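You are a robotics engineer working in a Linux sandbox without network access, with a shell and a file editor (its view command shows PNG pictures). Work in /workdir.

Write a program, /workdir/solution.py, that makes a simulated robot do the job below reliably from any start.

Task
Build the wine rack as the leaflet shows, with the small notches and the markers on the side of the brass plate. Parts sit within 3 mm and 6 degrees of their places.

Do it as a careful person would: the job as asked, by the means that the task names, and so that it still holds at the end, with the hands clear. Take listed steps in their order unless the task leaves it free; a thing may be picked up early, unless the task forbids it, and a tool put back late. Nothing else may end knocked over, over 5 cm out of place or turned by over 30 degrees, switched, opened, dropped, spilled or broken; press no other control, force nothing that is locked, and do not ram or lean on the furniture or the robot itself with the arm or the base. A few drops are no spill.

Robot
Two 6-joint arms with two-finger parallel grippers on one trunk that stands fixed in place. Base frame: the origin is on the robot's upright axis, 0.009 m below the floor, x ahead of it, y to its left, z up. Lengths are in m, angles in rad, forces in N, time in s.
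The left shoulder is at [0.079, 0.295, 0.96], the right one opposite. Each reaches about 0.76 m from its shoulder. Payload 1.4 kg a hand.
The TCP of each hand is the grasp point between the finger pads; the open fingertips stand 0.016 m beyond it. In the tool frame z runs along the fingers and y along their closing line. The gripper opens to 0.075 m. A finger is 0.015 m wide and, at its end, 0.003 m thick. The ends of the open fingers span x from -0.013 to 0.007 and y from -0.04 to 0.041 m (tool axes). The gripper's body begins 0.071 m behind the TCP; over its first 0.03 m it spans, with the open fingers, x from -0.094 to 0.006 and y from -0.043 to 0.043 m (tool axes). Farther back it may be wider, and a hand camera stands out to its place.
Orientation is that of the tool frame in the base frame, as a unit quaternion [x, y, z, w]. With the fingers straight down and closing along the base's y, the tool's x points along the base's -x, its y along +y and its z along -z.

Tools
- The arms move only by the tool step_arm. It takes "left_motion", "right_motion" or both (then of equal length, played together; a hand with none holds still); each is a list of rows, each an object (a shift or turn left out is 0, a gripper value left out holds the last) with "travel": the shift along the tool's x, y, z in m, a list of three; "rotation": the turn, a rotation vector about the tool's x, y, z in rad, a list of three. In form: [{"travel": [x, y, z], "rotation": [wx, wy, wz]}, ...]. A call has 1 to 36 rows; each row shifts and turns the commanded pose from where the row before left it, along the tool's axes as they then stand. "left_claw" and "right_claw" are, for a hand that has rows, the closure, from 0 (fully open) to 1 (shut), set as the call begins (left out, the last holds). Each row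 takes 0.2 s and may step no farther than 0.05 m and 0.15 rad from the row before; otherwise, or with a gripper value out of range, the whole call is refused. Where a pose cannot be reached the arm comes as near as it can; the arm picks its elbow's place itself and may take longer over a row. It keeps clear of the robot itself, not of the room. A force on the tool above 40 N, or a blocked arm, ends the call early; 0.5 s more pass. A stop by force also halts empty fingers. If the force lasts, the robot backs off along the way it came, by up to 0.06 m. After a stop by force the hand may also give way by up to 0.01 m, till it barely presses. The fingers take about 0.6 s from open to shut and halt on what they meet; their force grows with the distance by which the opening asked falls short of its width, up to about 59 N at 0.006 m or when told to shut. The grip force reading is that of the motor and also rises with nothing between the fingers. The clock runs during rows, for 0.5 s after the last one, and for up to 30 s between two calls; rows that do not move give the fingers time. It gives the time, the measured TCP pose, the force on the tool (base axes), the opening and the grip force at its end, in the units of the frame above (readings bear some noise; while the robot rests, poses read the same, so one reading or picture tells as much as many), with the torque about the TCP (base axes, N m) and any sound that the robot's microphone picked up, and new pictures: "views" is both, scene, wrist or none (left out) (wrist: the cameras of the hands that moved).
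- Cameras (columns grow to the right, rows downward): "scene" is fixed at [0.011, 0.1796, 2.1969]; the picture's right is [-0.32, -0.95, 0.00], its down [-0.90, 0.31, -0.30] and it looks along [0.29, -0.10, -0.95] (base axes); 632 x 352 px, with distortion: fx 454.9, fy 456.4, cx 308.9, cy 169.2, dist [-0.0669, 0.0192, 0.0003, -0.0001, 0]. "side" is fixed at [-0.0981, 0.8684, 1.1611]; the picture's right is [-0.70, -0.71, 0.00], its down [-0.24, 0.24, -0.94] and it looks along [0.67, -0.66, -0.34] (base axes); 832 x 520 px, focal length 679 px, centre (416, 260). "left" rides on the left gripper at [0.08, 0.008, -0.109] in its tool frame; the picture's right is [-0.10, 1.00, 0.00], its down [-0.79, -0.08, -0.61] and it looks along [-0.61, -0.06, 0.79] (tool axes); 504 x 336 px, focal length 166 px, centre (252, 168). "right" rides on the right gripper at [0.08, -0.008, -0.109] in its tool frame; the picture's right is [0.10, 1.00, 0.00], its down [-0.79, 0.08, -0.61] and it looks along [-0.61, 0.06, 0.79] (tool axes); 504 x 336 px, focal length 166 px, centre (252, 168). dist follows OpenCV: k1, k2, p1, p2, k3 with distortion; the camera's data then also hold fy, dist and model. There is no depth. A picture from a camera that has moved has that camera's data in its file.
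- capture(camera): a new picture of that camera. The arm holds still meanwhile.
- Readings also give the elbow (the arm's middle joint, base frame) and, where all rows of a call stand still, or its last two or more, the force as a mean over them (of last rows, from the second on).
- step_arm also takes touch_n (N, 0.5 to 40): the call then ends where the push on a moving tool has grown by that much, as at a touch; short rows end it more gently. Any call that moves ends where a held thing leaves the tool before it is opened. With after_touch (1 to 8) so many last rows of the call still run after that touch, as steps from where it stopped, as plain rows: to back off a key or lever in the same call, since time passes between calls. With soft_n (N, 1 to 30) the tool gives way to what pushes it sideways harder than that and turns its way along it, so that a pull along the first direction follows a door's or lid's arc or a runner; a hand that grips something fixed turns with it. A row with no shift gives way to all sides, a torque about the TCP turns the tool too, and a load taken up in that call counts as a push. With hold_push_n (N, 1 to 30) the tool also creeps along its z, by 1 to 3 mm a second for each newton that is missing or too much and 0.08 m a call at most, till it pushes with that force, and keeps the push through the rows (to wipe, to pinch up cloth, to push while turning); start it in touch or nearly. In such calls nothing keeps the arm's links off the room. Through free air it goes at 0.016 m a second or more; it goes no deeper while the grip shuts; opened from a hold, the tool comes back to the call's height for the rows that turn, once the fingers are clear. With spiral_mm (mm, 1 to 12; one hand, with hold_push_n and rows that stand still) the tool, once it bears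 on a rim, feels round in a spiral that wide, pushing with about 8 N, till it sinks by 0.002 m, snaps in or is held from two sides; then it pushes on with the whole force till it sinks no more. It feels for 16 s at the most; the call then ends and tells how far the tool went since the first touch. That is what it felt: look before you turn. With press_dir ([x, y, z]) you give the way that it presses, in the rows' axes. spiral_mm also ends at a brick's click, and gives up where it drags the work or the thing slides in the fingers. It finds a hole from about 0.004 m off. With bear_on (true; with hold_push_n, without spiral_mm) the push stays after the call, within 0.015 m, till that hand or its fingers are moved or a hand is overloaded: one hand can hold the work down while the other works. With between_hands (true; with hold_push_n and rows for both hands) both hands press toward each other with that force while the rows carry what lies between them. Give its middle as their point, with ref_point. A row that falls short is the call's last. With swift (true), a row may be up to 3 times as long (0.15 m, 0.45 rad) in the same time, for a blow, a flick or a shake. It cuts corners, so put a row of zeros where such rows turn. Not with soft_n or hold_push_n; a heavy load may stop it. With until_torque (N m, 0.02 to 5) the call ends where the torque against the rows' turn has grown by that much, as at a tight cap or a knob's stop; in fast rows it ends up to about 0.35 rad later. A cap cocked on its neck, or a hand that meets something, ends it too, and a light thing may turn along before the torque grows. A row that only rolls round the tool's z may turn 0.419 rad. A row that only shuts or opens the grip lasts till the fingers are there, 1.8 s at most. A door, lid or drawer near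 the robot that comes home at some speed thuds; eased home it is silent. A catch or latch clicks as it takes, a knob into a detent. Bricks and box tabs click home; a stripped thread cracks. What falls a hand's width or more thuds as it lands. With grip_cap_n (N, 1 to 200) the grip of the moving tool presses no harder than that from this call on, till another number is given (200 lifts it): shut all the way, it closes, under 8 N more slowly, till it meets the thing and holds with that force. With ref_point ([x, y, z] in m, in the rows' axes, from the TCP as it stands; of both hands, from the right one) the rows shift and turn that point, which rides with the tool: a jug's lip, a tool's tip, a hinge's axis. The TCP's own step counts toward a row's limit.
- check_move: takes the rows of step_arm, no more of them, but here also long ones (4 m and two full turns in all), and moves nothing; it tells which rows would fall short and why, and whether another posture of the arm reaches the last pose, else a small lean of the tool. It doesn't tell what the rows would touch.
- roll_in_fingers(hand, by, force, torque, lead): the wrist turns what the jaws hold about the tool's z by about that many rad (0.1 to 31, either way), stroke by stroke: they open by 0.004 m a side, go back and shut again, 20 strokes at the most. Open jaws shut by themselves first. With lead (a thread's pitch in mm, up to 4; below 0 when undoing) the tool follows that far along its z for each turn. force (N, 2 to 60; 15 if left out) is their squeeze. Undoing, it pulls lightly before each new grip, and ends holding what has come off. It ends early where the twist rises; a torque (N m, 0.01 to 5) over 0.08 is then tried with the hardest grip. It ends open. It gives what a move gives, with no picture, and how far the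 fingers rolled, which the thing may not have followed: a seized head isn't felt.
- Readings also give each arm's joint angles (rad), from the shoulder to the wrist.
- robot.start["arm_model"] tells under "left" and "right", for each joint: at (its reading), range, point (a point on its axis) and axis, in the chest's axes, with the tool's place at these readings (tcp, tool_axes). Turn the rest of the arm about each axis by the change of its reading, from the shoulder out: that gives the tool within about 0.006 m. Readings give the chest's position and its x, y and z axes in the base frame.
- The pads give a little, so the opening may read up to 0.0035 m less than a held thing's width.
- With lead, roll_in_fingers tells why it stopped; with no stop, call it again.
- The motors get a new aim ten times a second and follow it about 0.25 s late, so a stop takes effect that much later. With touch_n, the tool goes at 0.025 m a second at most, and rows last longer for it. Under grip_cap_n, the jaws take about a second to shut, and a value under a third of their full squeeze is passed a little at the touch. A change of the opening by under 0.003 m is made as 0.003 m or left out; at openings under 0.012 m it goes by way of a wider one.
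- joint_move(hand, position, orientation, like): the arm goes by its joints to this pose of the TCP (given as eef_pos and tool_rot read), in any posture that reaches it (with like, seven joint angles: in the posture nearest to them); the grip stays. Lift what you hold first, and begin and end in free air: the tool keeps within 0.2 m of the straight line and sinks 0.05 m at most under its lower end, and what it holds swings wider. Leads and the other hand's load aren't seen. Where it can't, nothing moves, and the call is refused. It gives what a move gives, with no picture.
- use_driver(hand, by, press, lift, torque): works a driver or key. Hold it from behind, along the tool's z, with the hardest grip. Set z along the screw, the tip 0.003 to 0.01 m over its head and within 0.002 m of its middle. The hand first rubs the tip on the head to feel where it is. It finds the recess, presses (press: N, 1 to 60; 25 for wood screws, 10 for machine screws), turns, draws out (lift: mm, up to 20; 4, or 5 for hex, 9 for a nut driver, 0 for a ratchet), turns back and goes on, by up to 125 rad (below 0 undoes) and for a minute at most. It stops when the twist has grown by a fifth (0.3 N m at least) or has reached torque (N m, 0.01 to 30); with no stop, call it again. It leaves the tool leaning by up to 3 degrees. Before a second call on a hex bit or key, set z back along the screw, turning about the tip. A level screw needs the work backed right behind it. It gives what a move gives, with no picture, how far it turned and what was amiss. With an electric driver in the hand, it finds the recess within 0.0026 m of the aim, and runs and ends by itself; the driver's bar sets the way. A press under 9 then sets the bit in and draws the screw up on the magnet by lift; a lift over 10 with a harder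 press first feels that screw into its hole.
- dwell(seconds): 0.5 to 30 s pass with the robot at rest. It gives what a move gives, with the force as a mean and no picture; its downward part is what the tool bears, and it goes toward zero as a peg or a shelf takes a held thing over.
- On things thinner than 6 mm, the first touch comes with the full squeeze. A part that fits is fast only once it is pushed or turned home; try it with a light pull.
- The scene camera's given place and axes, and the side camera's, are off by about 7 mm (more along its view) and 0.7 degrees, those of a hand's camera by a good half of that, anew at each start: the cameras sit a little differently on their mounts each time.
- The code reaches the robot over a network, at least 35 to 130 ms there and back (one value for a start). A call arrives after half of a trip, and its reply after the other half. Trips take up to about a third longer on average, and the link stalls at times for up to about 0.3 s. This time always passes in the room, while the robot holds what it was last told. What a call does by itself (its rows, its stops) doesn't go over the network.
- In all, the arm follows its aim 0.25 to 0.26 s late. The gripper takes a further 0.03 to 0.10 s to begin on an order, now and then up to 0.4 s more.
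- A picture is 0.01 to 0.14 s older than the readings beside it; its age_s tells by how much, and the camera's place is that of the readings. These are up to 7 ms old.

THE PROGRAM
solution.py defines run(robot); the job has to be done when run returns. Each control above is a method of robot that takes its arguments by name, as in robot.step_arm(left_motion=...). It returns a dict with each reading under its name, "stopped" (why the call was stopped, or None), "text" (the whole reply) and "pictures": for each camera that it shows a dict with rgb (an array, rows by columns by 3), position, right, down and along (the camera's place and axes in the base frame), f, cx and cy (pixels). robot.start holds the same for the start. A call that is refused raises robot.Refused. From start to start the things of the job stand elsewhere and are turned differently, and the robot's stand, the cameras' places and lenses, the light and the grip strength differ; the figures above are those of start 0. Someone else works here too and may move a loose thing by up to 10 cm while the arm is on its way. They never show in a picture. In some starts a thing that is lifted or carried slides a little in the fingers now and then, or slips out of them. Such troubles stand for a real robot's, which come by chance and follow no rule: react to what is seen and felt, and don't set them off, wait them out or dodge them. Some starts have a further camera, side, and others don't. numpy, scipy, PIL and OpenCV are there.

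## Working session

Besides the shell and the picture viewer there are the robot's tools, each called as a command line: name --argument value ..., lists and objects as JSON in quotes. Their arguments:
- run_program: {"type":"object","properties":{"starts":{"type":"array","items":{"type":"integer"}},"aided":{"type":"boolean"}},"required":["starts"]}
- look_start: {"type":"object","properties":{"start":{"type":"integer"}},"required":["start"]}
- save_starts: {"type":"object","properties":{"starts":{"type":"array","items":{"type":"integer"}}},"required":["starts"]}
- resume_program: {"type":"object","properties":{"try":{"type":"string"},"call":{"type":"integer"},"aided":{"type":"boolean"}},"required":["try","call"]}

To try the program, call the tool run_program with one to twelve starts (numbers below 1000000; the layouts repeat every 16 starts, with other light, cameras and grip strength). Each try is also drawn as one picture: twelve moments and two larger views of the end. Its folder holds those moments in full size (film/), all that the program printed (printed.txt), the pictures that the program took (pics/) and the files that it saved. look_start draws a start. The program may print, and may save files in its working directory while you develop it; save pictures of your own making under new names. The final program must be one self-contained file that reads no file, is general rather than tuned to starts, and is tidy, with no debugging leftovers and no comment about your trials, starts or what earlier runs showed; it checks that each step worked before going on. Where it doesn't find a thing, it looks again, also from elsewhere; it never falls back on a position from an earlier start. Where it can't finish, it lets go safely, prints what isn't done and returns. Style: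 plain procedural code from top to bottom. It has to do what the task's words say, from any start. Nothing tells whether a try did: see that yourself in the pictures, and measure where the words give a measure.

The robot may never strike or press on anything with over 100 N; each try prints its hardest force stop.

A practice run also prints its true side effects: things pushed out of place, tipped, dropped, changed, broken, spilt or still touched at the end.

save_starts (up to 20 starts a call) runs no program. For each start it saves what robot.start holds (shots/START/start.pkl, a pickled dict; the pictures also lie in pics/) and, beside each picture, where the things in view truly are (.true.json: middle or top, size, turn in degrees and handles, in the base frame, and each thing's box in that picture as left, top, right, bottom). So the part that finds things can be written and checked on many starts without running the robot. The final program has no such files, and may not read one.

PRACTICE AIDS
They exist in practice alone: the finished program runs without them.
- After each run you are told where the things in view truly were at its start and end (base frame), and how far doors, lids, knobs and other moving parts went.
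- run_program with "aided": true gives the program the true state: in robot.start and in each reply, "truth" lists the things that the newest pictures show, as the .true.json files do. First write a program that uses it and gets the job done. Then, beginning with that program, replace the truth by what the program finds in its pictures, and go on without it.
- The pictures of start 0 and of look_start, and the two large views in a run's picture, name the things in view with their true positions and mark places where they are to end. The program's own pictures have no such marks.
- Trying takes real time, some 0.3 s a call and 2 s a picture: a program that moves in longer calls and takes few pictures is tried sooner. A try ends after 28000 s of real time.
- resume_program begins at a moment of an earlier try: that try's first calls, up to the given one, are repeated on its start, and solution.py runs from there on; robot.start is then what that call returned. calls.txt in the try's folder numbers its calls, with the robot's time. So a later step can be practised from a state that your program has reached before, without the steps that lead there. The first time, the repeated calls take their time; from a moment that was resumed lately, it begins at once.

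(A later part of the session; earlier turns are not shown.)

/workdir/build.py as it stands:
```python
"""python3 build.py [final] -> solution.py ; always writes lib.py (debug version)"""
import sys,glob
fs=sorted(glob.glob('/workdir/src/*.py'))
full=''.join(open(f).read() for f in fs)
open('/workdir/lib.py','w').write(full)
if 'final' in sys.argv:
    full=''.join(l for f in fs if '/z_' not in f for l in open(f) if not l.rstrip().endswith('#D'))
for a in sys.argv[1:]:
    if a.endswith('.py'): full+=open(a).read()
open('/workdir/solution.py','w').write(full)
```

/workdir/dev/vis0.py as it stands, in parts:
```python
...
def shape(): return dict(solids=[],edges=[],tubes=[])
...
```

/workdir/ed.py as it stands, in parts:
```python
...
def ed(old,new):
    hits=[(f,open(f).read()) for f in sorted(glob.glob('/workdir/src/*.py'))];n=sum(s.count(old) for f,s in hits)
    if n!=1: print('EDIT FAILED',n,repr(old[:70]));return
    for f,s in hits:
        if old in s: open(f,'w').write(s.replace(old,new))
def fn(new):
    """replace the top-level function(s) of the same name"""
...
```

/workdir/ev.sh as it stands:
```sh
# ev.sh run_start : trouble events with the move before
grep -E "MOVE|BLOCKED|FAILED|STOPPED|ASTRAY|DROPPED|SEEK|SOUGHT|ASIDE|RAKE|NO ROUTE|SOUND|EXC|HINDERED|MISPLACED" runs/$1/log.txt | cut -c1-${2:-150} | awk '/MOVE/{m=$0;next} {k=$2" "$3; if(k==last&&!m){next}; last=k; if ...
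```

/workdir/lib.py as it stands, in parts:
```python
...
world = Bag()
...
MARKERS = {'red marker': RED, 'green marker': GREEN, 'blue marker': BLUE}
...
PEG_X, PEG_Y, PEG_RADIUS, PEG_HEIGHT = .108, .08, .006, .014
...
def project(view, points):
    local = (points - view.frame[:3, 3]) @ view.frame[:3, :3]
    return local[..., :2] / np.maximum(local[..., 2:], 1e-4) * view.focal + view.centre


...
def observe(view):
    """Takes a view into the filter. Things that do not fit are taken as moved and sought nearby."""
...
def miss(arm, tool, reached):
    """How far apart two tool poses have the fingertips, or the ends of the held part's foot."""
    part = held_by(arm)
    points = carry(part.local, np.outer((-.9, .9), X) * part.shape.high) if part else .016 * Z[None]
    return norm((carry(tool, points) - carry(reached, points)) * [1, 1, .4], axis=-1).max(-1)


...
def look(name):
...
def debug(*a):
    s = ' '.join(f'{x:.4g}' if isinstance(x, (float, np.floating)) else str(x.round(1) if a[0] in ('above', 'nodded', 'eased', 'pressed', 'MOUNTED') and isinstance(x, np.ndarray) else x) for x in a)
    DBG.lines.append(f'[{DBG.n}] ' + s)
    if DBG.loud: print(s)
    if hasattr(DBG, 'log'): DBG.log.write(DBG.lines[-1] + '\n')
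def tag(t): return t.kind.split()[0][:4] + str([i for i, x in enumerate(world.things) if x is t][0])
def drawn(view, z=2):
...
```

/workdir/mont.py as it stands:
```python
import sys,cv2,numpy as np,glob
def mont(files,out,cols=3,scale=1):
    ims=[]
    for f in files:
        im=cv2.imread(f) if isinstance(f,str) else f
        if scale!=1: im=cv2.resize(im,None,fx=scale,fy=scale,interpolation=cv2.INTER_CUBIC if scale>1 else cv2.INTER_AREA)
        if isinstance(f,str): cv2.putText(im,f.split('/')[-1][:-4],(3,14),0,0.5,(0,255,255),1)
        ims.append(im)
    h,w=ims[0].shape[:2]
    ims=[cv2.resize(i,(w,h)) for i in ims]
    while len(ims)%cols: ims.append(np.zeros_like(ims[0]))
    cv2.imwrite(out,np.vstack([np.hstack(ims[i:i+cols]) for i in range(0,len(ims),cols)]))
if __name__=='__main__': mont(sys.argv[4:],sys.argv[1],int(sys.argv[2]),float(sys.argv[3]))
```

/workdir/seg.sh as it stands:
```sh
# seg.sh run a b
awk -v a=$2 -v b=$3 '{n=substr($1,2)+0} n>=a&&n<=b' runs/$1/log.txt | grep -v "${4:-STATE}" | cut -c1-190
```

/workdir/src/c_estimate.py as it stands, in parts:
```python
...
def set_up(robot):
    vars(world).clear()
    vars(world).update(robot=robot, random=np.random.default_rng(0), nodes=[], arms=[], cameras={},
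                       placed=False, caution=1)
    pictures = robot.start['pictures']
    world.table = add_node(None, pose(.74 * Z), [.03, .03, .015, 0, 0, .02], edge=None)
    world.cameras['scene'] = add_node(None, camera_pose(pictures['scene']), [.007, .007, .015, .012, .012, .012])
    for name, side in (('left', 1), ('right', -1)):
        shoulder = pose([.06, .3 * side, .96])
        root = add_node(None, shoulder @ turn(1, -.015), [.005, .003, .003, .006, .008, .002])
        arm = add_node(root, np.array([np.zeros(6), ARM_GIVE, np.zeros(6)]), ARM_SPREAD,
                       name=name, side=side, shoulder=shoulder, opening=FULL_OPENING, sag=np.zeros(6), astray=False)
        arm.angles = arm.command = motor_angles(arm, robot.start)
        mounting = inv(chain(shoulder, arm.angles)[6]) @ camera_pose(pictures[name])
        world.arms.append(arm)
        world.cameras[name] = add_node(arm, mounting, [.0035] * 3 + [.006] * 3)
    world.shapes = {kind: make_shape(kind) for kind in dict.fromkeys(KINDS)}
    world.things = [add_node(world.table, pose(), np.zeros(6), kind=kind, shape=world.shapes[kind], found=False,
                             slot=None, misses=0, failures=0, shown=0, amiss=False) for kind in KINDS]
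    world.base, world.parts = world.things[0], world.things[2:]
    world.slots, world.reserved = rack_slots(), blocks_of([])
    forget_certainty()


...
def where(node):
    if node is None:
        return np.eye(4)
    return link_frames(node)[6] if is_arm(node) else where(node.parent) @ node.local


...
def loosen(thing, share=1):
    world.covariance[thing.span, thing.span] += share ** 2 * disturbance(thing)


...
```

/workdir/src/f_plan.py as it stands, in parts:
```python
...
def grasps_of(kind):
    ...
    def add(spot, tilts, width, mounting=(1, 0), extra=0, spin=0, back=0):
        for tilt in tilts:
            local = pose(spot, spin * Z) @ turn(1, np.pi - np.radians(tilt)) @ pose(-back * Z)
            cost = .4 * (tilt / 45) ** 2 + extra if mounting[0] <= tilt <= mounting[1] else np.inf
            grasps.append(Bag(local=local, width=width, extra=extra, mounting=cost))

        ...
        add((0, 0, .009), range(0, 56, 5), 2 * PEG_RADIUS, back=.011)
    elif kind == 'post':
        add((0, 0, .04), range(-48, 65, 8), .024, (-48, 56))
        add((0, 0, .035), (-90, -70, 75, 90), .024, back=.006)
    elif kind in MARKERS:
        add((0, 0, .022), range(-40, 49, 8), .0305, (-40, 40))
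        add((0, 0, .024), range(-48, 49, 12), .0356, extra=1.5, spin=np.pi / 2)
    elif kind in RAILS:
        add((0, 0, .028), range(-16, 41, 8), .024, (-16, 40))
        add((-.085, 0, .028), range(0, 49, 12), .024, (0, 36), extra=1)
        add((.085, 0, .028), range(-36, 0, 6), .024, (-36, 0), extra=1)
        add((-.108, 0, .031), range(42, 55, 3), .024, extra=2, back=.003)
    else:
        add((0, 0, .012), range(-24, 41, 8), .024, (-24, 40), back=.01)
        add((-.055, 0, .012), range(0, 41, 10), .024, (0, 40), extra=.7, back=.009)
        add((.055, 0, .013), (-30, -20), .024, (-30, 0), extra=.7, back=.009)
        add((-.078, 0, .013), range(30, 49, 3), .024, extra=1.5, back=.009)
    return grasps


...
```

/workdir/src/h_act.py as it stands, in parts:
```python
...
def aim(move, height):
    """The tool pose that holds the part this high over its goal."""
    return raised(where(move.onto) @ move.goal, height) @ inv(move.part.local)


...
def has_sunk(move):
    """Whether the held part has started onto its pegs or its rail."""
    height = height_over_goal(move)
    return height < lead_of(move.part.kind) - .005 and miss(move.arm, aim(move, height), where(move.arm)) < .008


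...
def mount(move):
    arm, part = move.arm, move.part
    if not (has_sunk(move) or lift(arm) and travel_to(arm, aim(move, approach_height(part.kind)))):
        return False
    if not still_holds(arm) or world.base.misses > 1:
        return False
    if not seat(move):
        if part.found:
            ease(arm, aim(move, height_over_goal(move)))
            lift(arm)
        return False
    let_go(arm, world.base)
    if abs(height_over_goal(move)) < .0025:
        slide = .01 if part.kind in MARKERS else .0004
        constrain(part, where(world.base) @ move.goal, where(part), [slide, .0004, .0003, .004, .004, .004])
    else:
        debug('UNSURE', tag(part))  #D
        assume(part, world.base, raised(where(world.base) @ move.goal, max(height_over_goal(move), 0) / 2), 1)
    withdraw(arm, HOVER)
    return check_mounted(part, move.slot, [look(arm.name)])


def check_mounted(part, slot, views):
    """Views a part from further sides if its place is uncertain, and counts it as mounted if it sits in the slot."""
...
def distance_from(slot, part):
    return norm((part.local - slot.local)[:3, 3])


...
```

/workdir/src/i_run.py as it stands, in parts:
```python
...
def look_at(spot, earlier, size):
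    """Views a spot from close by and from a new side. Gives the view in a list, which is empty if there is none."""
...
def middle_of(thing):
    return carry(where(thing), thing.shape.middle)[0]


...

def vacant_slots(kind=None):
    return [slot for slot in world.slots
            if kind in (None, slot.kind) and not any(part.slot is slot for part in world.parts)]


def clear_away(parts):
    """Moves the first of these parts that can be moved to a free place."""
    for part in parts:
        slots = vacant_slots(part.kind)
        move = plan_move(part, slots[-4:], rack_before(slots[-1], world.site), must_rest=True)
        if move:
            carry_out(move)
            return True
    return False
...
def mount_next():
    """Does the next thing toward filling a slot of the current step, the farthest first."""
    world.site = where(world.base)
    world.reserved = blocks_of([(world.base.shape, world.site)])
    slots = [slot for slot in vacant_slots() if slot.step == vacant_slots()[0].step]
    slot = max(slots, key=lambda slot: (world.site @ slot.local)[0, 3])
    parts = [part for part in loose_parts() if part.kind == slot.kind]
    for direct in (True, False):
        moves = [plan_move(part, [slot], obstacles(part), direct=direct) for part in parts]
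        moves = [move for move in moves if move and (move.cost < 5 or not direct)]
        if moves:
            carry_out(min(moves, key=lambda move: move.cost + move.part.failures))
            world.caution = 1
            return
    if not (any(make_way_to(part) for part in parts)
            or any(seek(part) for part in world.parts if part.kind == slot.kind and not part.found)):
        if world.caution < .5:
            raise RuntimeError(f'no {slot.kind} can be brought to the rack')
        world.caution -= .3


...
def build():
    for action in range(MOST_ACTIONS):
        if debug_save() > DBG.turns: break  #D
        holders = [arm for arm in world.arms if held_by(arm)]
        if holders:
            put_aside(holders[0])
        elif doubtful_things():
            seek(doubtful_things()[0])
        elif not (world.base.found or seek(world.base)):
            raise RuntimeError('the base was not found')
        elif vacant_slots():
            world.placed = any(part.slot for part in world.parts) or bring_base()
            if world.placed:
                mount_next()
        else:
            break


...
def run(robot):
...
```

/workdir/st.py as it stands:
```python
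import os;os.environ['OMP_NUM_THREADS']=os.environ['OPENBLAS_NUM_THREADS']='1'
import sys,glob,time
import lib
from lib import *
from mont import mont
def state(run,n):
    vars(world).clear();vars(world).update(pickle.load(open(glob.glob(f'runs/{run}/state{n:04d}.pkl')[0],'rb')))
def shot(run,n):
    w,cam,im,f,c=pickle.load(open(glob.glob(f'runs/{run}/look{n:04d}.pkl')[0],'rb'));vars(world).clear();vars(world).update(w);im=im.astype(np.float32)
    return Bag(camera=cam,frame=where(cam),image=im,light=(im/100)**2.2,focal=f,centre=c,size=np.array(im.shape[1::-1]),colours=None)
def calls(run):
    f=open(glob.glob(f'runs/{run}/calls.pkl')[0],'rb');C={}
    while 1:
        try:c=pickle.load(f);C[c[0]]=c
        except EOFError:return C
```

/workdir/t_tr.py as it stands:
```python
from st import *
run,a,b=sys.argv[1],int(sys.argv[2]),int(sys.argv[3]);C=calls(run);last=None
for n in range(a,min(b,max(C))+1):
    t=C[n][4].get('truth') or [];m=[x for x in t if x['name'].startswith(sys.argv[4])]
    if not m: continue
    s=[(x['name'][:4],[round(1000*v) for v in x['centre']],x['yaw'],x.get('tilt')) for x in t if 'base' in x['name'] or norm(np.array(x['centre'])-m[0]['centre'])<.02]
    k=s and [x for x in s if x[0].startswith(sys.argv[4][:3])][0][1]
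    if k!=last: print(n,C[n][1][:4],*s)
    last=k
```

```bash
cd /workdir && cat > e1.py <<'E'
from ed import *
ed("miss(move.arm, aim(move, height), where(move.arm)) < .008","miss(move.arm, aim(move, height), where(move.arm)) < .015")
ed('''        add((0, 0, .028), range(-16, 41, 8), .024, (-16, 40))
''','''        add((0, 0, .028), range(-16, 33, 8), .024, (-16, 32))
        add((0, 0, .028), (38,), .024, (38, 38), extra=1.2, back=.003)
''')
ed('''        add((-.108, 0, .031), range(42, 55, 3), .024, extra=2, back=.003)
''','''        add((-.108, 0, .031), range(42, 55, 3), .024, extra=2, back=.003)
        add((PEG_X, 0, .049), (-55, -45, -35, 35, 45, 55), 2 * PEG_RADIUS, extra=8, spin=np.pi / 2, back=.011)
''')
ed("    return check_mounted(part, move.slot, [look(arm.name)])","    return check_mounted(part, move.slot, [look(arm.name)], .0015 + .0003 * part.failures)")
fn('''def check_mounted(part, slot, views, marker_leeway):
    """Views a part from further sides if its place is uncertain, and counts it as mounted if it sits in the slot."""
    for side in range(2 if part.kind in MARKERS or part.amiss or distance_from(slot, part) > .0015 else 0):
        debug('  check', 1000 * (part.local - slot.local)[:3, 3], part.shown, part.match)  #D
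        views += look_at(middle_of(part), views, .02)
    debug('MOUNTED', tag(part), 1000 * (part.local - slot.local)[:3, 3], part.match)  #D
    leeway = min(marker_leeway if part.kind in MARKERS else 1, .0027)
    part.misses += 2 * part.amiss
    part.slot = None if part.amiss or distance_from(slot, part) > leeway else slot
    part.checked_at = due_step()
    return bool(part.slot)''')
ed("slot=None, misses=0, failures=0, shown=0, amiss=False)","slot=None, checked_at=0, misses=0, failures=0, shown=0, amiss=False)")
fn('''def vacant_slots(kind=None):
    return [slot for slot in world.slots
            if kind in (None, slot.kind) and not any(part.slot is slot for part in world.parts)]


def due_step():
    return min([slot.step for slot in vacant_slots()], default=world.slots[-1].step + 1)


def jolted_markers():
    """A marker may creep along its rail while the next step's parts are pressed on, so it is checked after that."""
    return [part for part in world.parts
            if part.kind in MARKERS and part.slot and part.checked_at < due_step() == part.slot.step + 2]''')
ed("if slot.step == vacant_slots()[0].step]","if slot.step == due_step()]")
ed('''        elif vacant_slots():
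''','''        elif jolted_markers():
            marker = jolted_markers()[0]
            debug('RECHECK', tag(marker))  #D
            loosen(marker, .3)
            check_mounted(marker, marker.slot, [], .0023)
        elif vacant_slots():
''')
E
python3 e1.py; python3 build.py; cat t_dry.py; sh ev.sh 019_start40;  sh ev.sh 019_start45; sh ev.sh 019_start43;sh ev.sh 019_start37; sh ev.sh 019_start35
```

```text
added due_step
added jolted_markers
"""kinematic dry run"""
from t_site import *
import lib
G=Bag(min=1,moves=0)
def fstep(arms,paths,**o):
    for a,p in zip(arms,paths):
        T=chain(a.shoulder,np.vstack([a.command,p]))[6];s=to_six(inv(T[:-1])@T[1:])
        a.command=a.angles=p[-1]
        if a.name+'_claw' in o:
            a.opening=(1-o[a.name+'_claw'])*.075
            if a.opening==0: a.opening=G.width
    return True
def flook(name):
    for t in world.things: t.amiss=False;t.match=1
    return Bag(frame=where(world.cameras[name]))
rf=lib.reach_for
def freach(arm,thing,grip,width): G.width=width;return rf(arm,thing,grip,width)
lib.step=fstep;lib.look=flook;lib.reach_for=freach;lib.press=lambda a,t,f:lib.ease(a,t);lib.nod_down=lambda m,h:lib.ease(m.arm,aim(m,max(h,0)));lib.debug_start=lambda r:r
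pr=lib.plan_raking
def frake(part):
    G.plan=pr(part);return G.plan
def fseek(t):
    assume(t,world.table,pose(.88*G.plan[2][:3,3])@where(t),.3);t.misses=0;return True
lib.plan_raking=frake;lib.seek=fseek
DBG.files=False;DBG.resumed=True
if __name__=='__main__':
  for s in map(int,sys.argv[1:]):
    prep(s);DBG.count=0;DBG.lines=[];DBG.turns=60;t=time.time()
    for a in world.arms: a.angles=a.command=command_for(a,posture(a,*PARKED))
    world.site,world.placed=choose_site(),False
    try: lib.run(None)
    except Exception: debug('EXC',traceback.format_exc()[-400:])
    open(f'v/dry{s}.txt','w').write('\n'.join(DBG.lines));c=lambda w:sum(w in l for l in DBG.lines)
    print(s,f'{time.time()-t:.0f}s','vacant',len(vacant_slots()),{w:c(w) for w in('MOVE',' table ','SLIDE','RAKE','  route','NO ROUTE',"FAILED",'EXC')},flush=True)
    debug_dump(f'v/end{s}.pkl')
[36] MOVE bott5 left table 4.981 [0.57  0.32  0.743]
[46] STOPPED stopped in row 17 (left hand): the held thing left the tool; the commanded pose is now the measured one []
[46] DROPPED bott5
[46] FAILED bott5
[46] SEEK bott5 False
[56] SOUGHT bott5 True [ 0.437  0.093  0.742  0.     0.    -0.161]
[161] MOVE post13 left table 4.891 [0.36  0.25  0.736]
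[167] FAILED post13
[167] SEEK base0 True
[186] SOUGHT base0 True [ 0.487 -0.095  0.737  0.     0.    -0.526]
[791] MOVE blue20 right slot 1.354 [ 0.384 -0.138  0.971]
[856] FAILED blue20
[856] MOVE blue20 right slot 4.779 [ 0.385 -0.139  0.971]
[899] FAILED blue20
[110] MOVE gree19 left table 4.893 [0.42  0.38  0.741]
[116] FAILED gree19
[116] SEEK gree19 True
[133] SOUGHT gree19 True [ 0.356 -0.001  0.74   0.     0.     2.975]
[367] MOVE red18 left slot 1.203 [ 0.389 -0.007  0.776]
[392] BLOCKED 1
[401] BLOCKED 2
[633] MOVE gree19 left slot 1.379 [ 0.389 -0.006  0.874]
[690] FAILED gree19
[985] MOVE blue20 left slot 1.554 [ 0.388 -0.005  0.973]
[1055] FAILED blue20
[155] MOVE bott3 left slot 1.135 [0.485 0.017 0.754]
[185] BLOCKED 1
[487] MOVE gree19 left slot 1.117 [ 0.33  -0.02   0.867]
[542] FAILED gree19
[226] MOVE red18 left slot 1.418 [ 0.283 -0.028  0.767]
[256] BLOCKED 1
[829] MOVE top8 right slot 3.721 [ 0.377 -0.123  0.99 ]
[836] FAILED top8
[860] MOVE top8 right slot 2.008 [ 0.377 -0.122  0.99 ]
[895] RAKE top9 right [ 0.635 -0.099 -0.766  0.658 -0.393  0.752] [-0.128  0.02  -0.   ]
[904] SEEK top9 False
[913] SOUGHT top9 True [ 0.51  -0.375  0.732 -0.    -0.    -1.888]
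```

```bash
cd /workdir && for x in "45 791 960" "43 633 740" "43 985 1100" "37 487 600"; do set -- $x; sh seg.sh 019_start$1 $2 $3 | grep -E "MOVE|nodded|check|MOUNTED|pressed [16]" | cut -c1-110; echo; done; python3 t_tr.py 019_start37 515 545 green | cut -c1-150;  python3 t_tr.py 019_start43 665 690 green| cut -c1-150
```

```text
[791] MOUNTED neck5 [ 0.1 -0.4  0.1] 0.8393
[791] MOVE blue20 right slot 1.354 [ 0.384 -0.138  0.971]
[822] nodded [-1.5 -0.5  0.5  7.2  4.   0.7]
[832] nodded [-2.1 -0.5  0.6  7.2  9.9  1.3]
[843] nodded [ 0.8 -0.4  0.6  6.2 16.9  2.8]
[848]   check [-1.148  0.242  0.095] 42.6 0.6071
[851]   check [-1.636  0.342  0.349] 20.79 0.8367
[856] MOUNTED blue20 [-1.9  0.5  0.2] 0.7014
[856] MOVE blue20 right slot 4.779 [ 0.385 -0.139  0.971]
[877] nodded [-1.5 -0.6  0.3  4.5  5.   3.3]
[887] nodded [ 0.6 -0.4  0.4  9.1  5.6 -2.4]
[892]   check [-0.911  0.271  0.106] 35.78 0.6858
[895]   check [-0.887  0.375  0.35 ] 20.06 0.6165
[899] MOUNTED blue20 [-2.  -0.3 -0.6] 0.5903
[899] MOVE blue20 right slot 5.378 [ 0.385 -0.139  0.971]
[917] nodded [ -0.7  -1.9   0.4  28.   11.9 -14.8]
[922]   check [-0.23   0.739  0.112] 38.25 0.7151
[925]   check [-0.234  0.765  0.15 ] 20.58 0.7261
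[929] MOUNTED blue20 [-0.6  0.5  0.5] 0.7243
[929] MOVE top8 right slot 1.176 [ 0.519 -0.126  0.997]
[957] pressed 6 [ 0.2  0.6  0.4  2.7 -0.2 -0.5]

[633] MOUNTED neck4 [ 0.1 -0.3  0. ] 0.7184
[633] MOVE gree19 left slot 1.379 [ 0.389 -0.006  0.874]
[670] nodded [-1.9  0.1  0.6 -2.9  0.9  5. ]
[679] nodded [ -0.6  -0.2   0.8   4.8 -11.    7.5]
[684]   check [ 0.58  -0.41   0.208] 38.55 0.5814
[687]   check [ 2.021 -1.3    1.311] 31.63 0.6816
[690] MOUNTED gree19 [ 2.8 -1.4  0.5] 0.6896
[690] MOVE gree19 left slot 4.573 [ 0.389 -0.006  0.874]
[709] nodded [-1.4 -1.4  0.4  5.8  8.3  2.7]
[719] nodded [-0.2 -1.2  0.1 -3.5 -0.   1.1]
[724]   check [-0.594  0.577  0.036] 36.08 0.5738
[728]   check [-0.47   0.522 -0.186] 11.38 0.8464
[731] MOUNTED gree19 [-0.3  0.5 -0.2] 0.875
[731] MOVE post15 left slot 1.523 [ 0.578 -0.044  0.9  ]

[985] MOVE blue20 left slot 1.554 [ 0.388 -0.005  0.973]
[1022] nodded [ 2.2  0.2  0.7  0.4  0.3 -1.1]
[1032] nodded [ 1.6  0.1  0.2 -0.6 -4.4 -2.7]
[1043] nodded [ 0.7  0.1  0.3 -4.  -4.9 -2.2]
[1048]   check [ 1.702  0.13  -0.847] 40.44 0.72
[1051]   check [ 1.985 -0.236 -1.102] 41.59 0.6463
[1055] MOUNTED blue20 [ 2.1 -0.1 -1.1] 0.7009
[1055] MOVE blue20 left slot 4.65 [ 0.388 -0.006  0.973]
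[1075] nodded [ 0.8  0.5 -0.1 -0.3 -0.6  4.6]
[1080]   check [ 0.137 -0.121 -0.273] 43.31 0.7338
[1083]   check [ 0.064 -0.512 -0.548] 14.99 0.8343
[1088] MOUNTED blue20 [ 0.2 -0.5 -0.8] 0.9355
[1088] MOVE top8 right slot 1.345 [ 0.503 -0.075  0.999]

[487] MOUNTED neck7 [ 0.7 -0.3  0.2] 0.8553
[487] MOVE gree19 left slot 1.117 [ 0.33  -0.02   0.867]
[523] nodded [ 0.9 -0.5 -0.8 -1.1  0.  -2.5]
[531] nodded [-0.9 -0.3 -2.2 -5.4  5.7 -2.5]
[536]   check [-7.407 -0.531 -0.381] 31.41 0.7104
[539]   check [-8.395 -0.625 -0.163] 30.94 0.7781
[542] MOUNTED gree19 [-8.4 -0.6 -0.3] 0.9223
[542] MOVE gree19 right slot 4.321 [ 0.329 -0.02   0.867]
[580] nodded [-0.7 -0.1  0.4 -1.2 -4.  -0.9]
[585]   check [-0.607 -0.277  0.032] 30.71 0.9224
[588]   check [-0.428 -0.323 -0.094] 20.71 0.8667
[591] MOUNTED gree19 [-0.3 -0.2 -0.1] 0.8095
[591] MOVE post12 right slot 1.28 [ 0.51  -0.087  0.893]

515 step ('wine', [408, -8, 748], -77.0, 0) ('neck', [330, -26, 877], 103.0, 0) ('gree', [327, -16, 889], -76.0, 4)
518 step ('wine', [408, -8, 748], -77.0, 0) ('neck', [330, -26, 877], 103.0, 0) ('gree', [328, -20, 890], -76.0, 3)
519 step ('wine', [408, -8, 748], -77.0, 0) ('neck', [330, -26, 877], 103.0, 0) ('gree', [328, -19, 890], -76.0, 3)
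520 step ('wine', [408, -8, 748], -77.0, 0) ('neck', [330, -26, 877], 103.0, 0) ('gree', [327, -18, 883], -76.0, 4)
524 step ('wine', [408, -8, 748], -77.0, 0) ('neck', [330, -26, 877], 103.0, 0) ('gree', [329, -20, 890], -76.0, 4)
527 step ('wine', [408, -8, 748], -77.0, 0) ('neck', [330, -26, 877], 103.0, 0) ('gree', [328, -18, 891], -76.0, 3)
528 step ('wine', [408, -8, 748], -77.0, 0) ('neck', [329, -27, 877], 103.0, 0) ('gree', [327, -17, 882], -76.0, 4)
533 step ('wine', [408, -8, 748], -77.0, 0) ('neck', [330, -26, 877], 103.0, 0) ('gree', [327, -18, 879], -76.0, 0)
665 step ('wine', [467, 19, 762], -68.0, 0) ('neck', [392, -11, 891], -68.0, 0) ('gree', [392, -11, 893], 111.0, 2)
666 step ('wine', [467, 19, 762], -68.0, 0) ('neck', [392, -11, 891], -68.0, 0) ('gree', [392, -12, 893], 111.0, 2)
667 step ('wine', [467, 19, 762], -68.0, 0) ('neck', [392, -11, 891], -68.0, 0) ('gree', [393, -12, 893], 111.0, 2)
671 step ('wine', [467, 19, 762], -68.0, 0) ('neck', [393, -11, 891], -68.0, 0) ('gree', [393, -11, 899], 111.0, 2)
674 step ('wine', [467, 19, 762], -68.0, 0) ('neck', [393, -11, 891], -68.0, 0) ('gree', [393, -10, 893], 111.0, 3)
676 step ('wine', [467, 19, 762], -68.0, 0) ('neck', [393, -11, 891], -68.0, 1) ('gree', [393, -11, 893], 111.0, 2)
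677 step ('wine', [467, 19, 762], -68.0, 0) ('neck', [393, -11, 891], -68.0, 1) ('gree', [394, -11, 893], 111.0, 2)
681 step ('wine', [467, 19, 762], -68.0, 0) ('neck', [392, -11, 891], -68.0, 0) ('gree', [392, -12, 892], 112.0, 0)
```

```bash
cd /workdir && cat > t_crop.py <<'E'
from st import *
def crop(run,n,kind,half=70,z=4):
    v=shot(run,n);p=[t for t in world.parts if t.kind.startswith(kind)][0];observe(v)
    c=project(v,middle_of(p));im=drawn(v,z);raw=cv2.resize(v.image.clip(0,255).astype(np.uint8)[...,::-1],None,fx=z,fy=z,interpolation=cv2.INTER_CUBIC)
    o=cv2.getRectSubPix(im,(2*half*z,2*half*z*3//4),tuple((c*z).tolist()));o=(255*(o/255.)**.7).astype(np.uint8)
    cv2.putText(o,f'{run[-2:]} {n} m{p.match:.2f}',(5,15),0,.5,(0,255,255));return o
if __name__=='__main__':
    a=sys.argv[1:];mont([crop(r,int(n),k) for r,k,ns in (x.split(':') for x in a) for n in ns.split(',')],'v/a.jpg',3,1)
E
python3 t_crop.py 019_start43:green:684,687,690 019_start45:blue:848,851,856 019_start43:blue:1048,1051,1055
```

```text
(no output)
```

View /workdir/v/a.jpg

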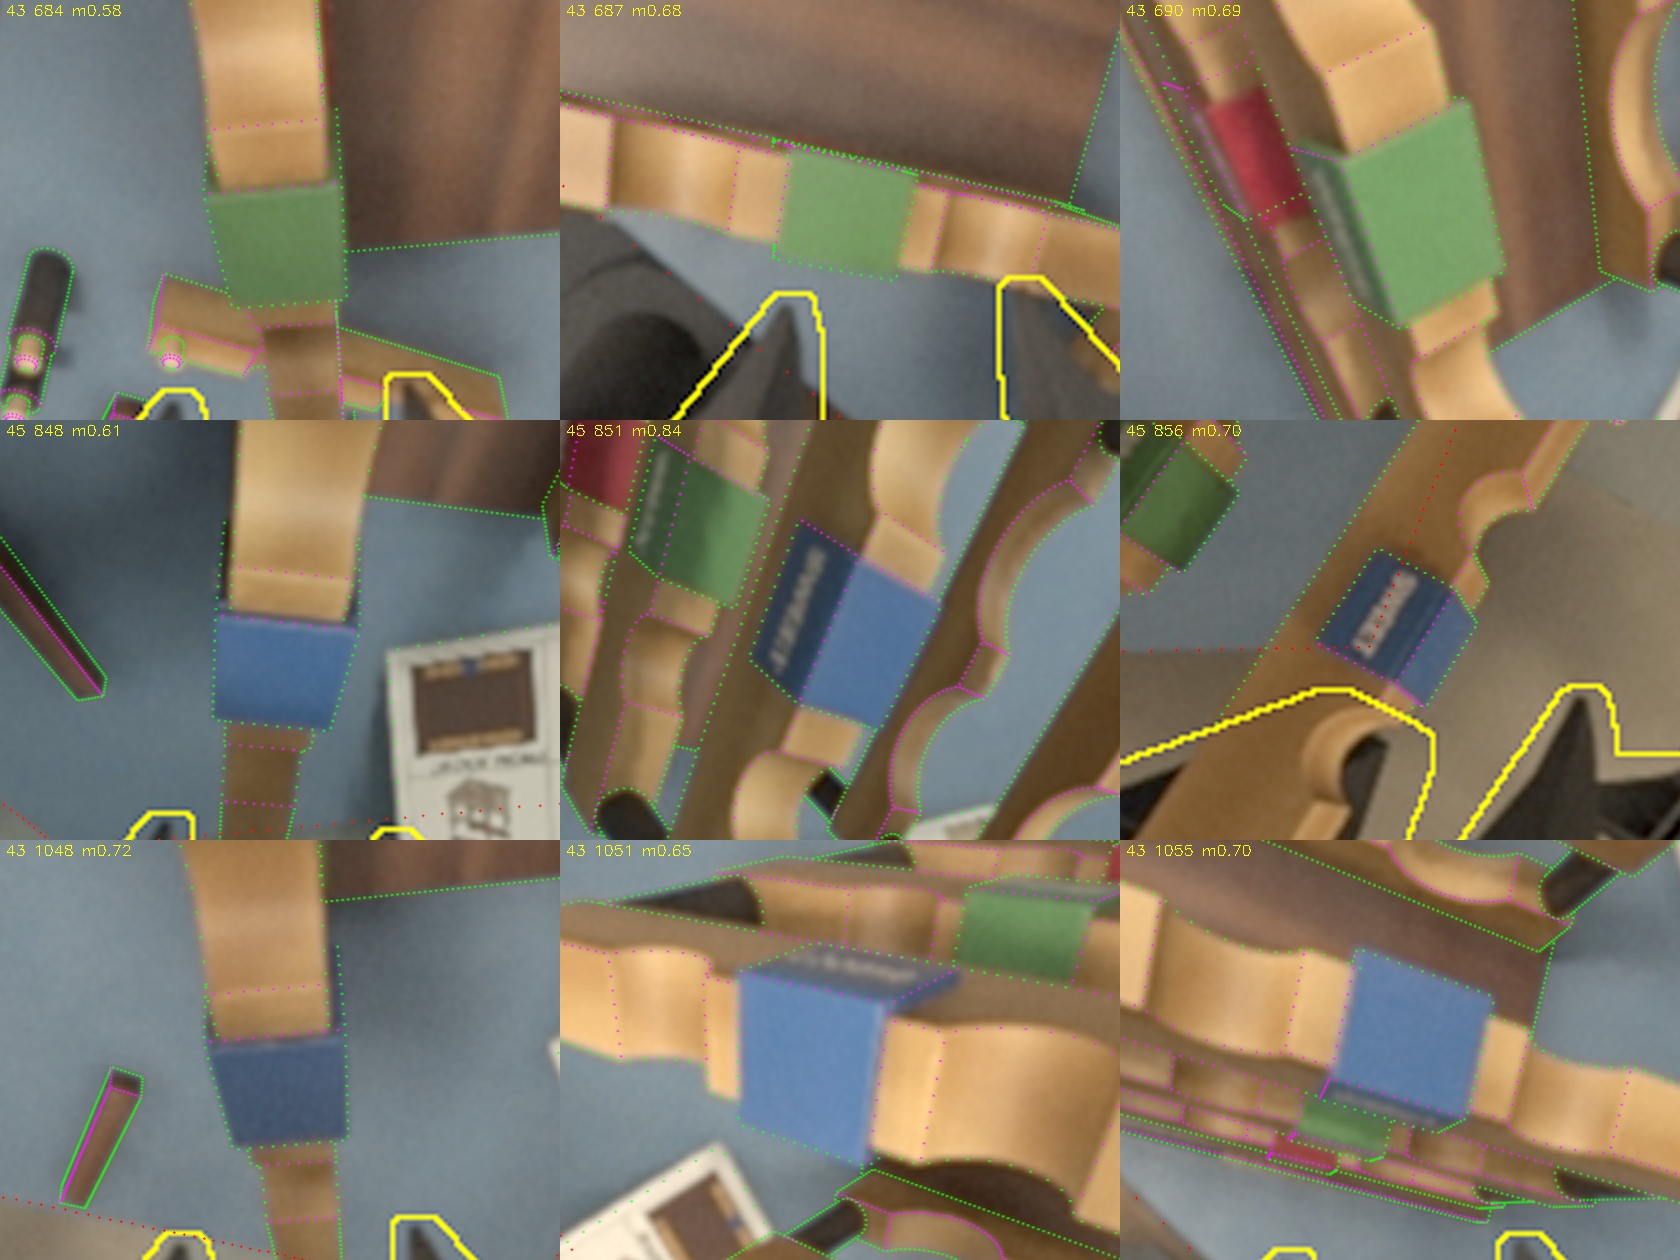

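```bash
cd /workdir && grep -E "MOVE top|grip top|MOUNTED top" runs/019_start32/log.txt; ls runs/019_start32/look08*.jpg | tr '\n' ' '; sh seg.sh 019_start40 36 56 | cut -c1-140; python3 t_tr.py 019_start40 40 50 bottle | cut -c1-150 | head; ls runs/019_start32/pics | head -3; ls v | head -50 | tr '\n' ' '
```

```text
[864] MOVE top8 right slot 1.106 [ 0.432 -0.007  1.004]
[873] grip top8 0.0231
[897] MOUNTED top8 [ 1.1  0.3 -0.2] 0.8359
[897] MOVE top9 left slot 1.73 [0.376 0.202 1.004]
[907] grip top9 0.0231
[928] MOUNTED top9 [0.8 0.3 0.2] 0.8738
runs/019_start32/look0803.jpg runs/019_start32/look0806.jpg runs/019_start32/look0811.jpg runs/019_start32/look0815.jpg runs/019_start32/look0818.jpg runs/019_start32/look0823.jpg runs/019_start32/look0826.jpg runs/019_start32/look0832.jpg runs/019_start32/look0836.jpg runs/019_start32/look0842.jpg runs/019_start32/look0846.jpg runs/019_start32/look0852.jpg runs/019_start32/look0857.jpg runs/019_start32/look0860.jpg runs/019_start32/look0864.jpg runs/019_start32/look0868.jpg runs/019_start32/look0871.jpg runs/019_start32/look0876.jpg runs/019_start32/look0879.jpg runs/019_start32/look0882.jpg runs/019_start32/look0889.jpg runs/019_start32/look0892.jpg runs/019_start32/look0897.jpg [36] detect base 0.7767 0.7368 [ 0.44  -0.088  0.74  -0.    -0.    -1.661]
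[36] detect leaflet 0.8335 0.2016 [ 0.693 -0.13   0.74   0.     0.    -0.07 ]
[36] detect neck rail 0.7665 0.6795 [ 0.406 -0.463  0.74   0.     0.    -0.152]
[36] detect neck rail 0.6483 0.6688 [ 0.432 -0.283  0.74   0.     0.    -0.147]
[36] detect neck rail 0.7861 0.6552 [ 0.359 -0.354  0.74   0.     0.    -0.013]
[36] detect bottle rail 0.8408 0.6293 [0.485 0.143 0.74  0.    0.    2.838]
[36] detect bottle rail 0.8394 0.6017 [0.452 0.209 0.74  0.    0.    2.979]
[36] detect bottle rail 0.8205 0.5815 [0.432 0.085 0.74  0.    0.    2.981]
[36] detect top bar 0.6742 0.7344 [ 0.322 -0.575  0.74  -0.    -0.    -2.439]
[36] detect top bar 0.8194 0.6613 [ 0.427  0.271  0.74   0.     0.    -0.082]
[36] detect post 0.159 0.3506 [ 0.349 -0.719  0.74   0.     0.     1.134]
[36] detect post 0.6812 0.3567 [ 0.218 -0.575  0.74   0.     0.    -0.607]
[36] detect post 0.1604 0.3356 [ 0.348 -0.72   0.74   0.     0.     1.099]
[36] detect post 0.7609 0.3337 [ 0.347  0.369  0.74   0.     0.    -0.092]
[36] detect post 0.1573 0.3517 [ 0.349 -0.719  0.74   0.     0.     1.093]
[36] detect post 0.6827 0.3528 [ 0.194 -0.26   0.74   0.     0.    -0.727]
[36] detect post 0.1599 0.3477 [ 0.348 -0.719  0.74   0.     0.     1.147]
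[36] detect post 0.1596 0.3502 [ 0.348 -0.719  0.74   0.     0.     1.132]
[36] detect post 0.07057 0.315 [ 0.37  -0.724  0.74   0.     0.     0.717]
[36] detect post 0.7688 0.3215 [ 0.27  -0.219  0.74   0.     0.    -0.136]
[36] detect post 0.159 0.3539 [ 0.349 -0.719  0.74   0.     0.     1.121]
[36] detect post 0.1598 0.3534 [ 0.348 -0.719  0.74   0.     0.     1.127]
[36] detect post 0.1545 0.3383 [ 0.349 -0.719  0.74   0.     0.     1.139]
[36] detect post 0.158 0.3523 [ 0.349 -0.719  0.74   0.     0.     1.113]
[36] detect post 0.1626 0.3413 [ 0.348 -0.719  0.74   0.     0.     1.173]
[36] detect post 0.1602 0.3474 [ 0.348 -0.719  0.74   0.     0.     1.134]
[36] detect post 0.1588 0.3534 [ 0.349 -0.719  0.74   0.     0.     1.105]
[36] detect post 0.1582 0.3489 [ 0.349 -0.719  0.74   0.     0.     1.126]
[36] detect post 0.1215 0.3163 [ 0.351 -0.719  0.74   0.     0.     0.938]
[36] detect post 0.1586 0.3276 [ 0.349 -0.719  0.74   0.     0.     1.335]
[36] detect post 0.1579 0.3505 [ 0.349 -0.719  0.74   0.     0.     1.11 ]
[36] detect post 0.1595 0.3442 [ 0.349 -0.719  0.74   0.     0.     1.151]
[36] detect post 0.1597 0.3537 [ 0.349 -0.719  0.74   0.     0.     1.128]
[36] detect post 0.08083 0.3206 [ 0.384 -0.725  0.74   0.     0.     1.265]
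[36] detect post 0.757 0.3116 [ 0.384  0.415  0.74  -0.    -0.    -2.73 ]
[36] detect post 0.1626 0.327 [ 0.348 -0.72   0.74   0.     0.     1.368]
[36] detect post 0.1598 0.3495 [ 0.348 -0.719  0.74   0.     0.     1.087]
[36] detect post 0.1595 0.3522 [ 0.348 -0.719  0.74   0.     0.     1.114]
[36] detect post 0.1593 0.3493 [ 0.349 -0.719  0.74   0.     0.     1.143]
[36] detect post 0.1598 0.3497 [ 0.348 -0.719  0.74   0.     0.     1.13 ]
[36] detect red marker 0.8067 0.6349 [0.266 0.024 0.74  0.    0.    2.741]
[36] detect green marker 0.7692 0.5103 [ 0.256 -0.043  0.74   0.     0.     0.621]
[36] detect blue marker 0.611 0.4907 [ 0.241 -0.103  0.74  -0.    -0.    -1.956]
[36] rails [-0.156 -0.14  -0.121  0.135  0.168  0.169]
[36] detect base 0.7144 0.9085 [ 0.45  -0.086  0.742  0.     0.     1.485]
[36] detect leaflet 0.7975 0.6625 [ 0.703 -0.127  0.742  0.     0.    -0.065]
[36] detect neck rail 0.7439 0.8516 [ 0.443 -0.278  0.742  0.     0.     3.013]
[36] detect neck rail 0.7807 0.8176 [ 0.37  -0.351  0.742  0.     0.    -0.008]
[36] detect neck rail 0.7451 0.8 [ 0.418 -0.458  0.742  0.     0.    -0.149]
[36] detect bottle rail 0.769 0.755 [ 0.441  0.085  0.742  0.     0.    -0.157]
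[36] detect bottle rail 0.7748 0.7136 [ 0.494  0.143  0.742  0.     0.    -0.296]
[36] detect bottle rail 0.8016 0.6983 [ 0.46   0.208  0.742  0.     0.    -0.157]
[36] detect top bar 0.7463 0.7803 [ 0.336 -0.568  0.742 -0.    -0.    -2.438]
[36] detect top bar 0.7882 0.6655 [ 0.435  0.269  0.742  0.     0.    -0.073]
[36] detect post 0.8114 0.6294 [ 0.283 -0.217  0.742  0.     0.    -0.877]
[36] detect post 0.7618 0.6328 [ 0.233 -0.568  0.742  0.     0.    -0.904]
[36] detect post 0.7969 0.6077 [ 0.232 -0.178  0.742  0.     0.     2.152]
[36] detect post 0.7886 0.6226 [ 0.208 -0.258  0.742  0.     0.    -0.652]
[36] detect post 0.7909 0.5044 [ 0.239  0.269  0.742 -0.    -0.    -1.587]
[36] detect post 0.804 0.4408 [ 0.311  0.312  0.742  0.     0.    -1.323]
[36] detect post 0.7492 0.3931 [ 0.392  0.413  0.742  0.     0.    -1.037]
[36] detect post 0.7961 0.3517 [ 0.355  0.367  0.742 -0.    -0.    -2.155]
[36] detect red marker 0.8301 0.7284 [0.277 0.023 0.742 0.    0.    2.762]
[36] detect green marker 0.7373 0.7914 [ 0.267 -0.044  0.742 -0.    -0.    -2.529]
[36] detect blue marker 0.6386 0.69 [ 0.252 -0.103  0.742  0.     0.     1.197]
[36] rails [-0.158 -0.148 -0.107  0.149  0.173  0.181]
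[36] rails [-0.155 -0.129 -0.102  0.133  0.174  0.181]
[36] brass -161.8
[36] site [ 0.45  -0.086  0.743  0.    -0.001 -1.657] [ 0.375 -0.025  0.743  0.     0.    -1.133] 3.362 [0.6 0.8 0.7 0.5 0.5 0.5 0.6 0.4 0.5
[36] here 17.16 1.962
[36] MOVE bott5 left table 4.981 [0.57  0.32  0.743]
[41]    settle 2.4 [ 2.  1.  4.  0. -2. -1.] [0. 0. 0. 0. 0. 0.]
[44]    settle 0.6 [ 0. -5.  3.  0. -3.  1.] [ 1.  1.  2.  0. -1. -1.]
[45] grip bott5 0.0238
[46] STOPPED stopped in row 17 (left hand): the held thing left the tool; the commanded pose is now the measured one []
[46] DROPPED bott5
[46] FAILED bott5
[46] SEEK bott5 False
[49] detect bottle rail 0.8549 0.5678 [0.437 0.092 0.743 0.    0.    2.976]
[52] detect bottle rail 0.7607 0.7007 [0.436 0.093 0.742 0.    0.    2.98 ]
[56] detect bottle rail 0.7928 0.7109 [ 0.437  0.093  0.742  0.     0.    -0.161]
[56] SOUGHT bott5 True [ 0.437  0.093  0.742  0.     0.    -0.161]
[56] here 17.12 1.965
[56] MOVE bott5 left table 5.804 [0.55  0.34  0.742]
40 capt ('wine', [452, -89, 758], -95.0, 0) ('bott', [443, 83, 767], -9.0, 0)
46 step ('wine', [452, -89, 758], -95.0, 0) ('bott', [440, 91, 767], -9.0, 0)
000_left.json
000_left.png
000_right.json
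```

```bash
cd /workdir && python3 - <<'E'
from st import *
ims=[]
for n in (868,897,889):
    v=shot('019_start32',n);ims.append(cv2.resize((255*(v.image[...,::-1]/255)**.6).astype(np.uint8),None,fx=1.3,fy=1.3))
f=sorted(glob.glob('runs/019_start32/film/*'))[-1];ims.append(cv2.resize(cv2.imread(f),ims[0].shape[1::-1]))
mont(ims,'v/a.jpg',2,1)
E
```

```text
(no output)
```

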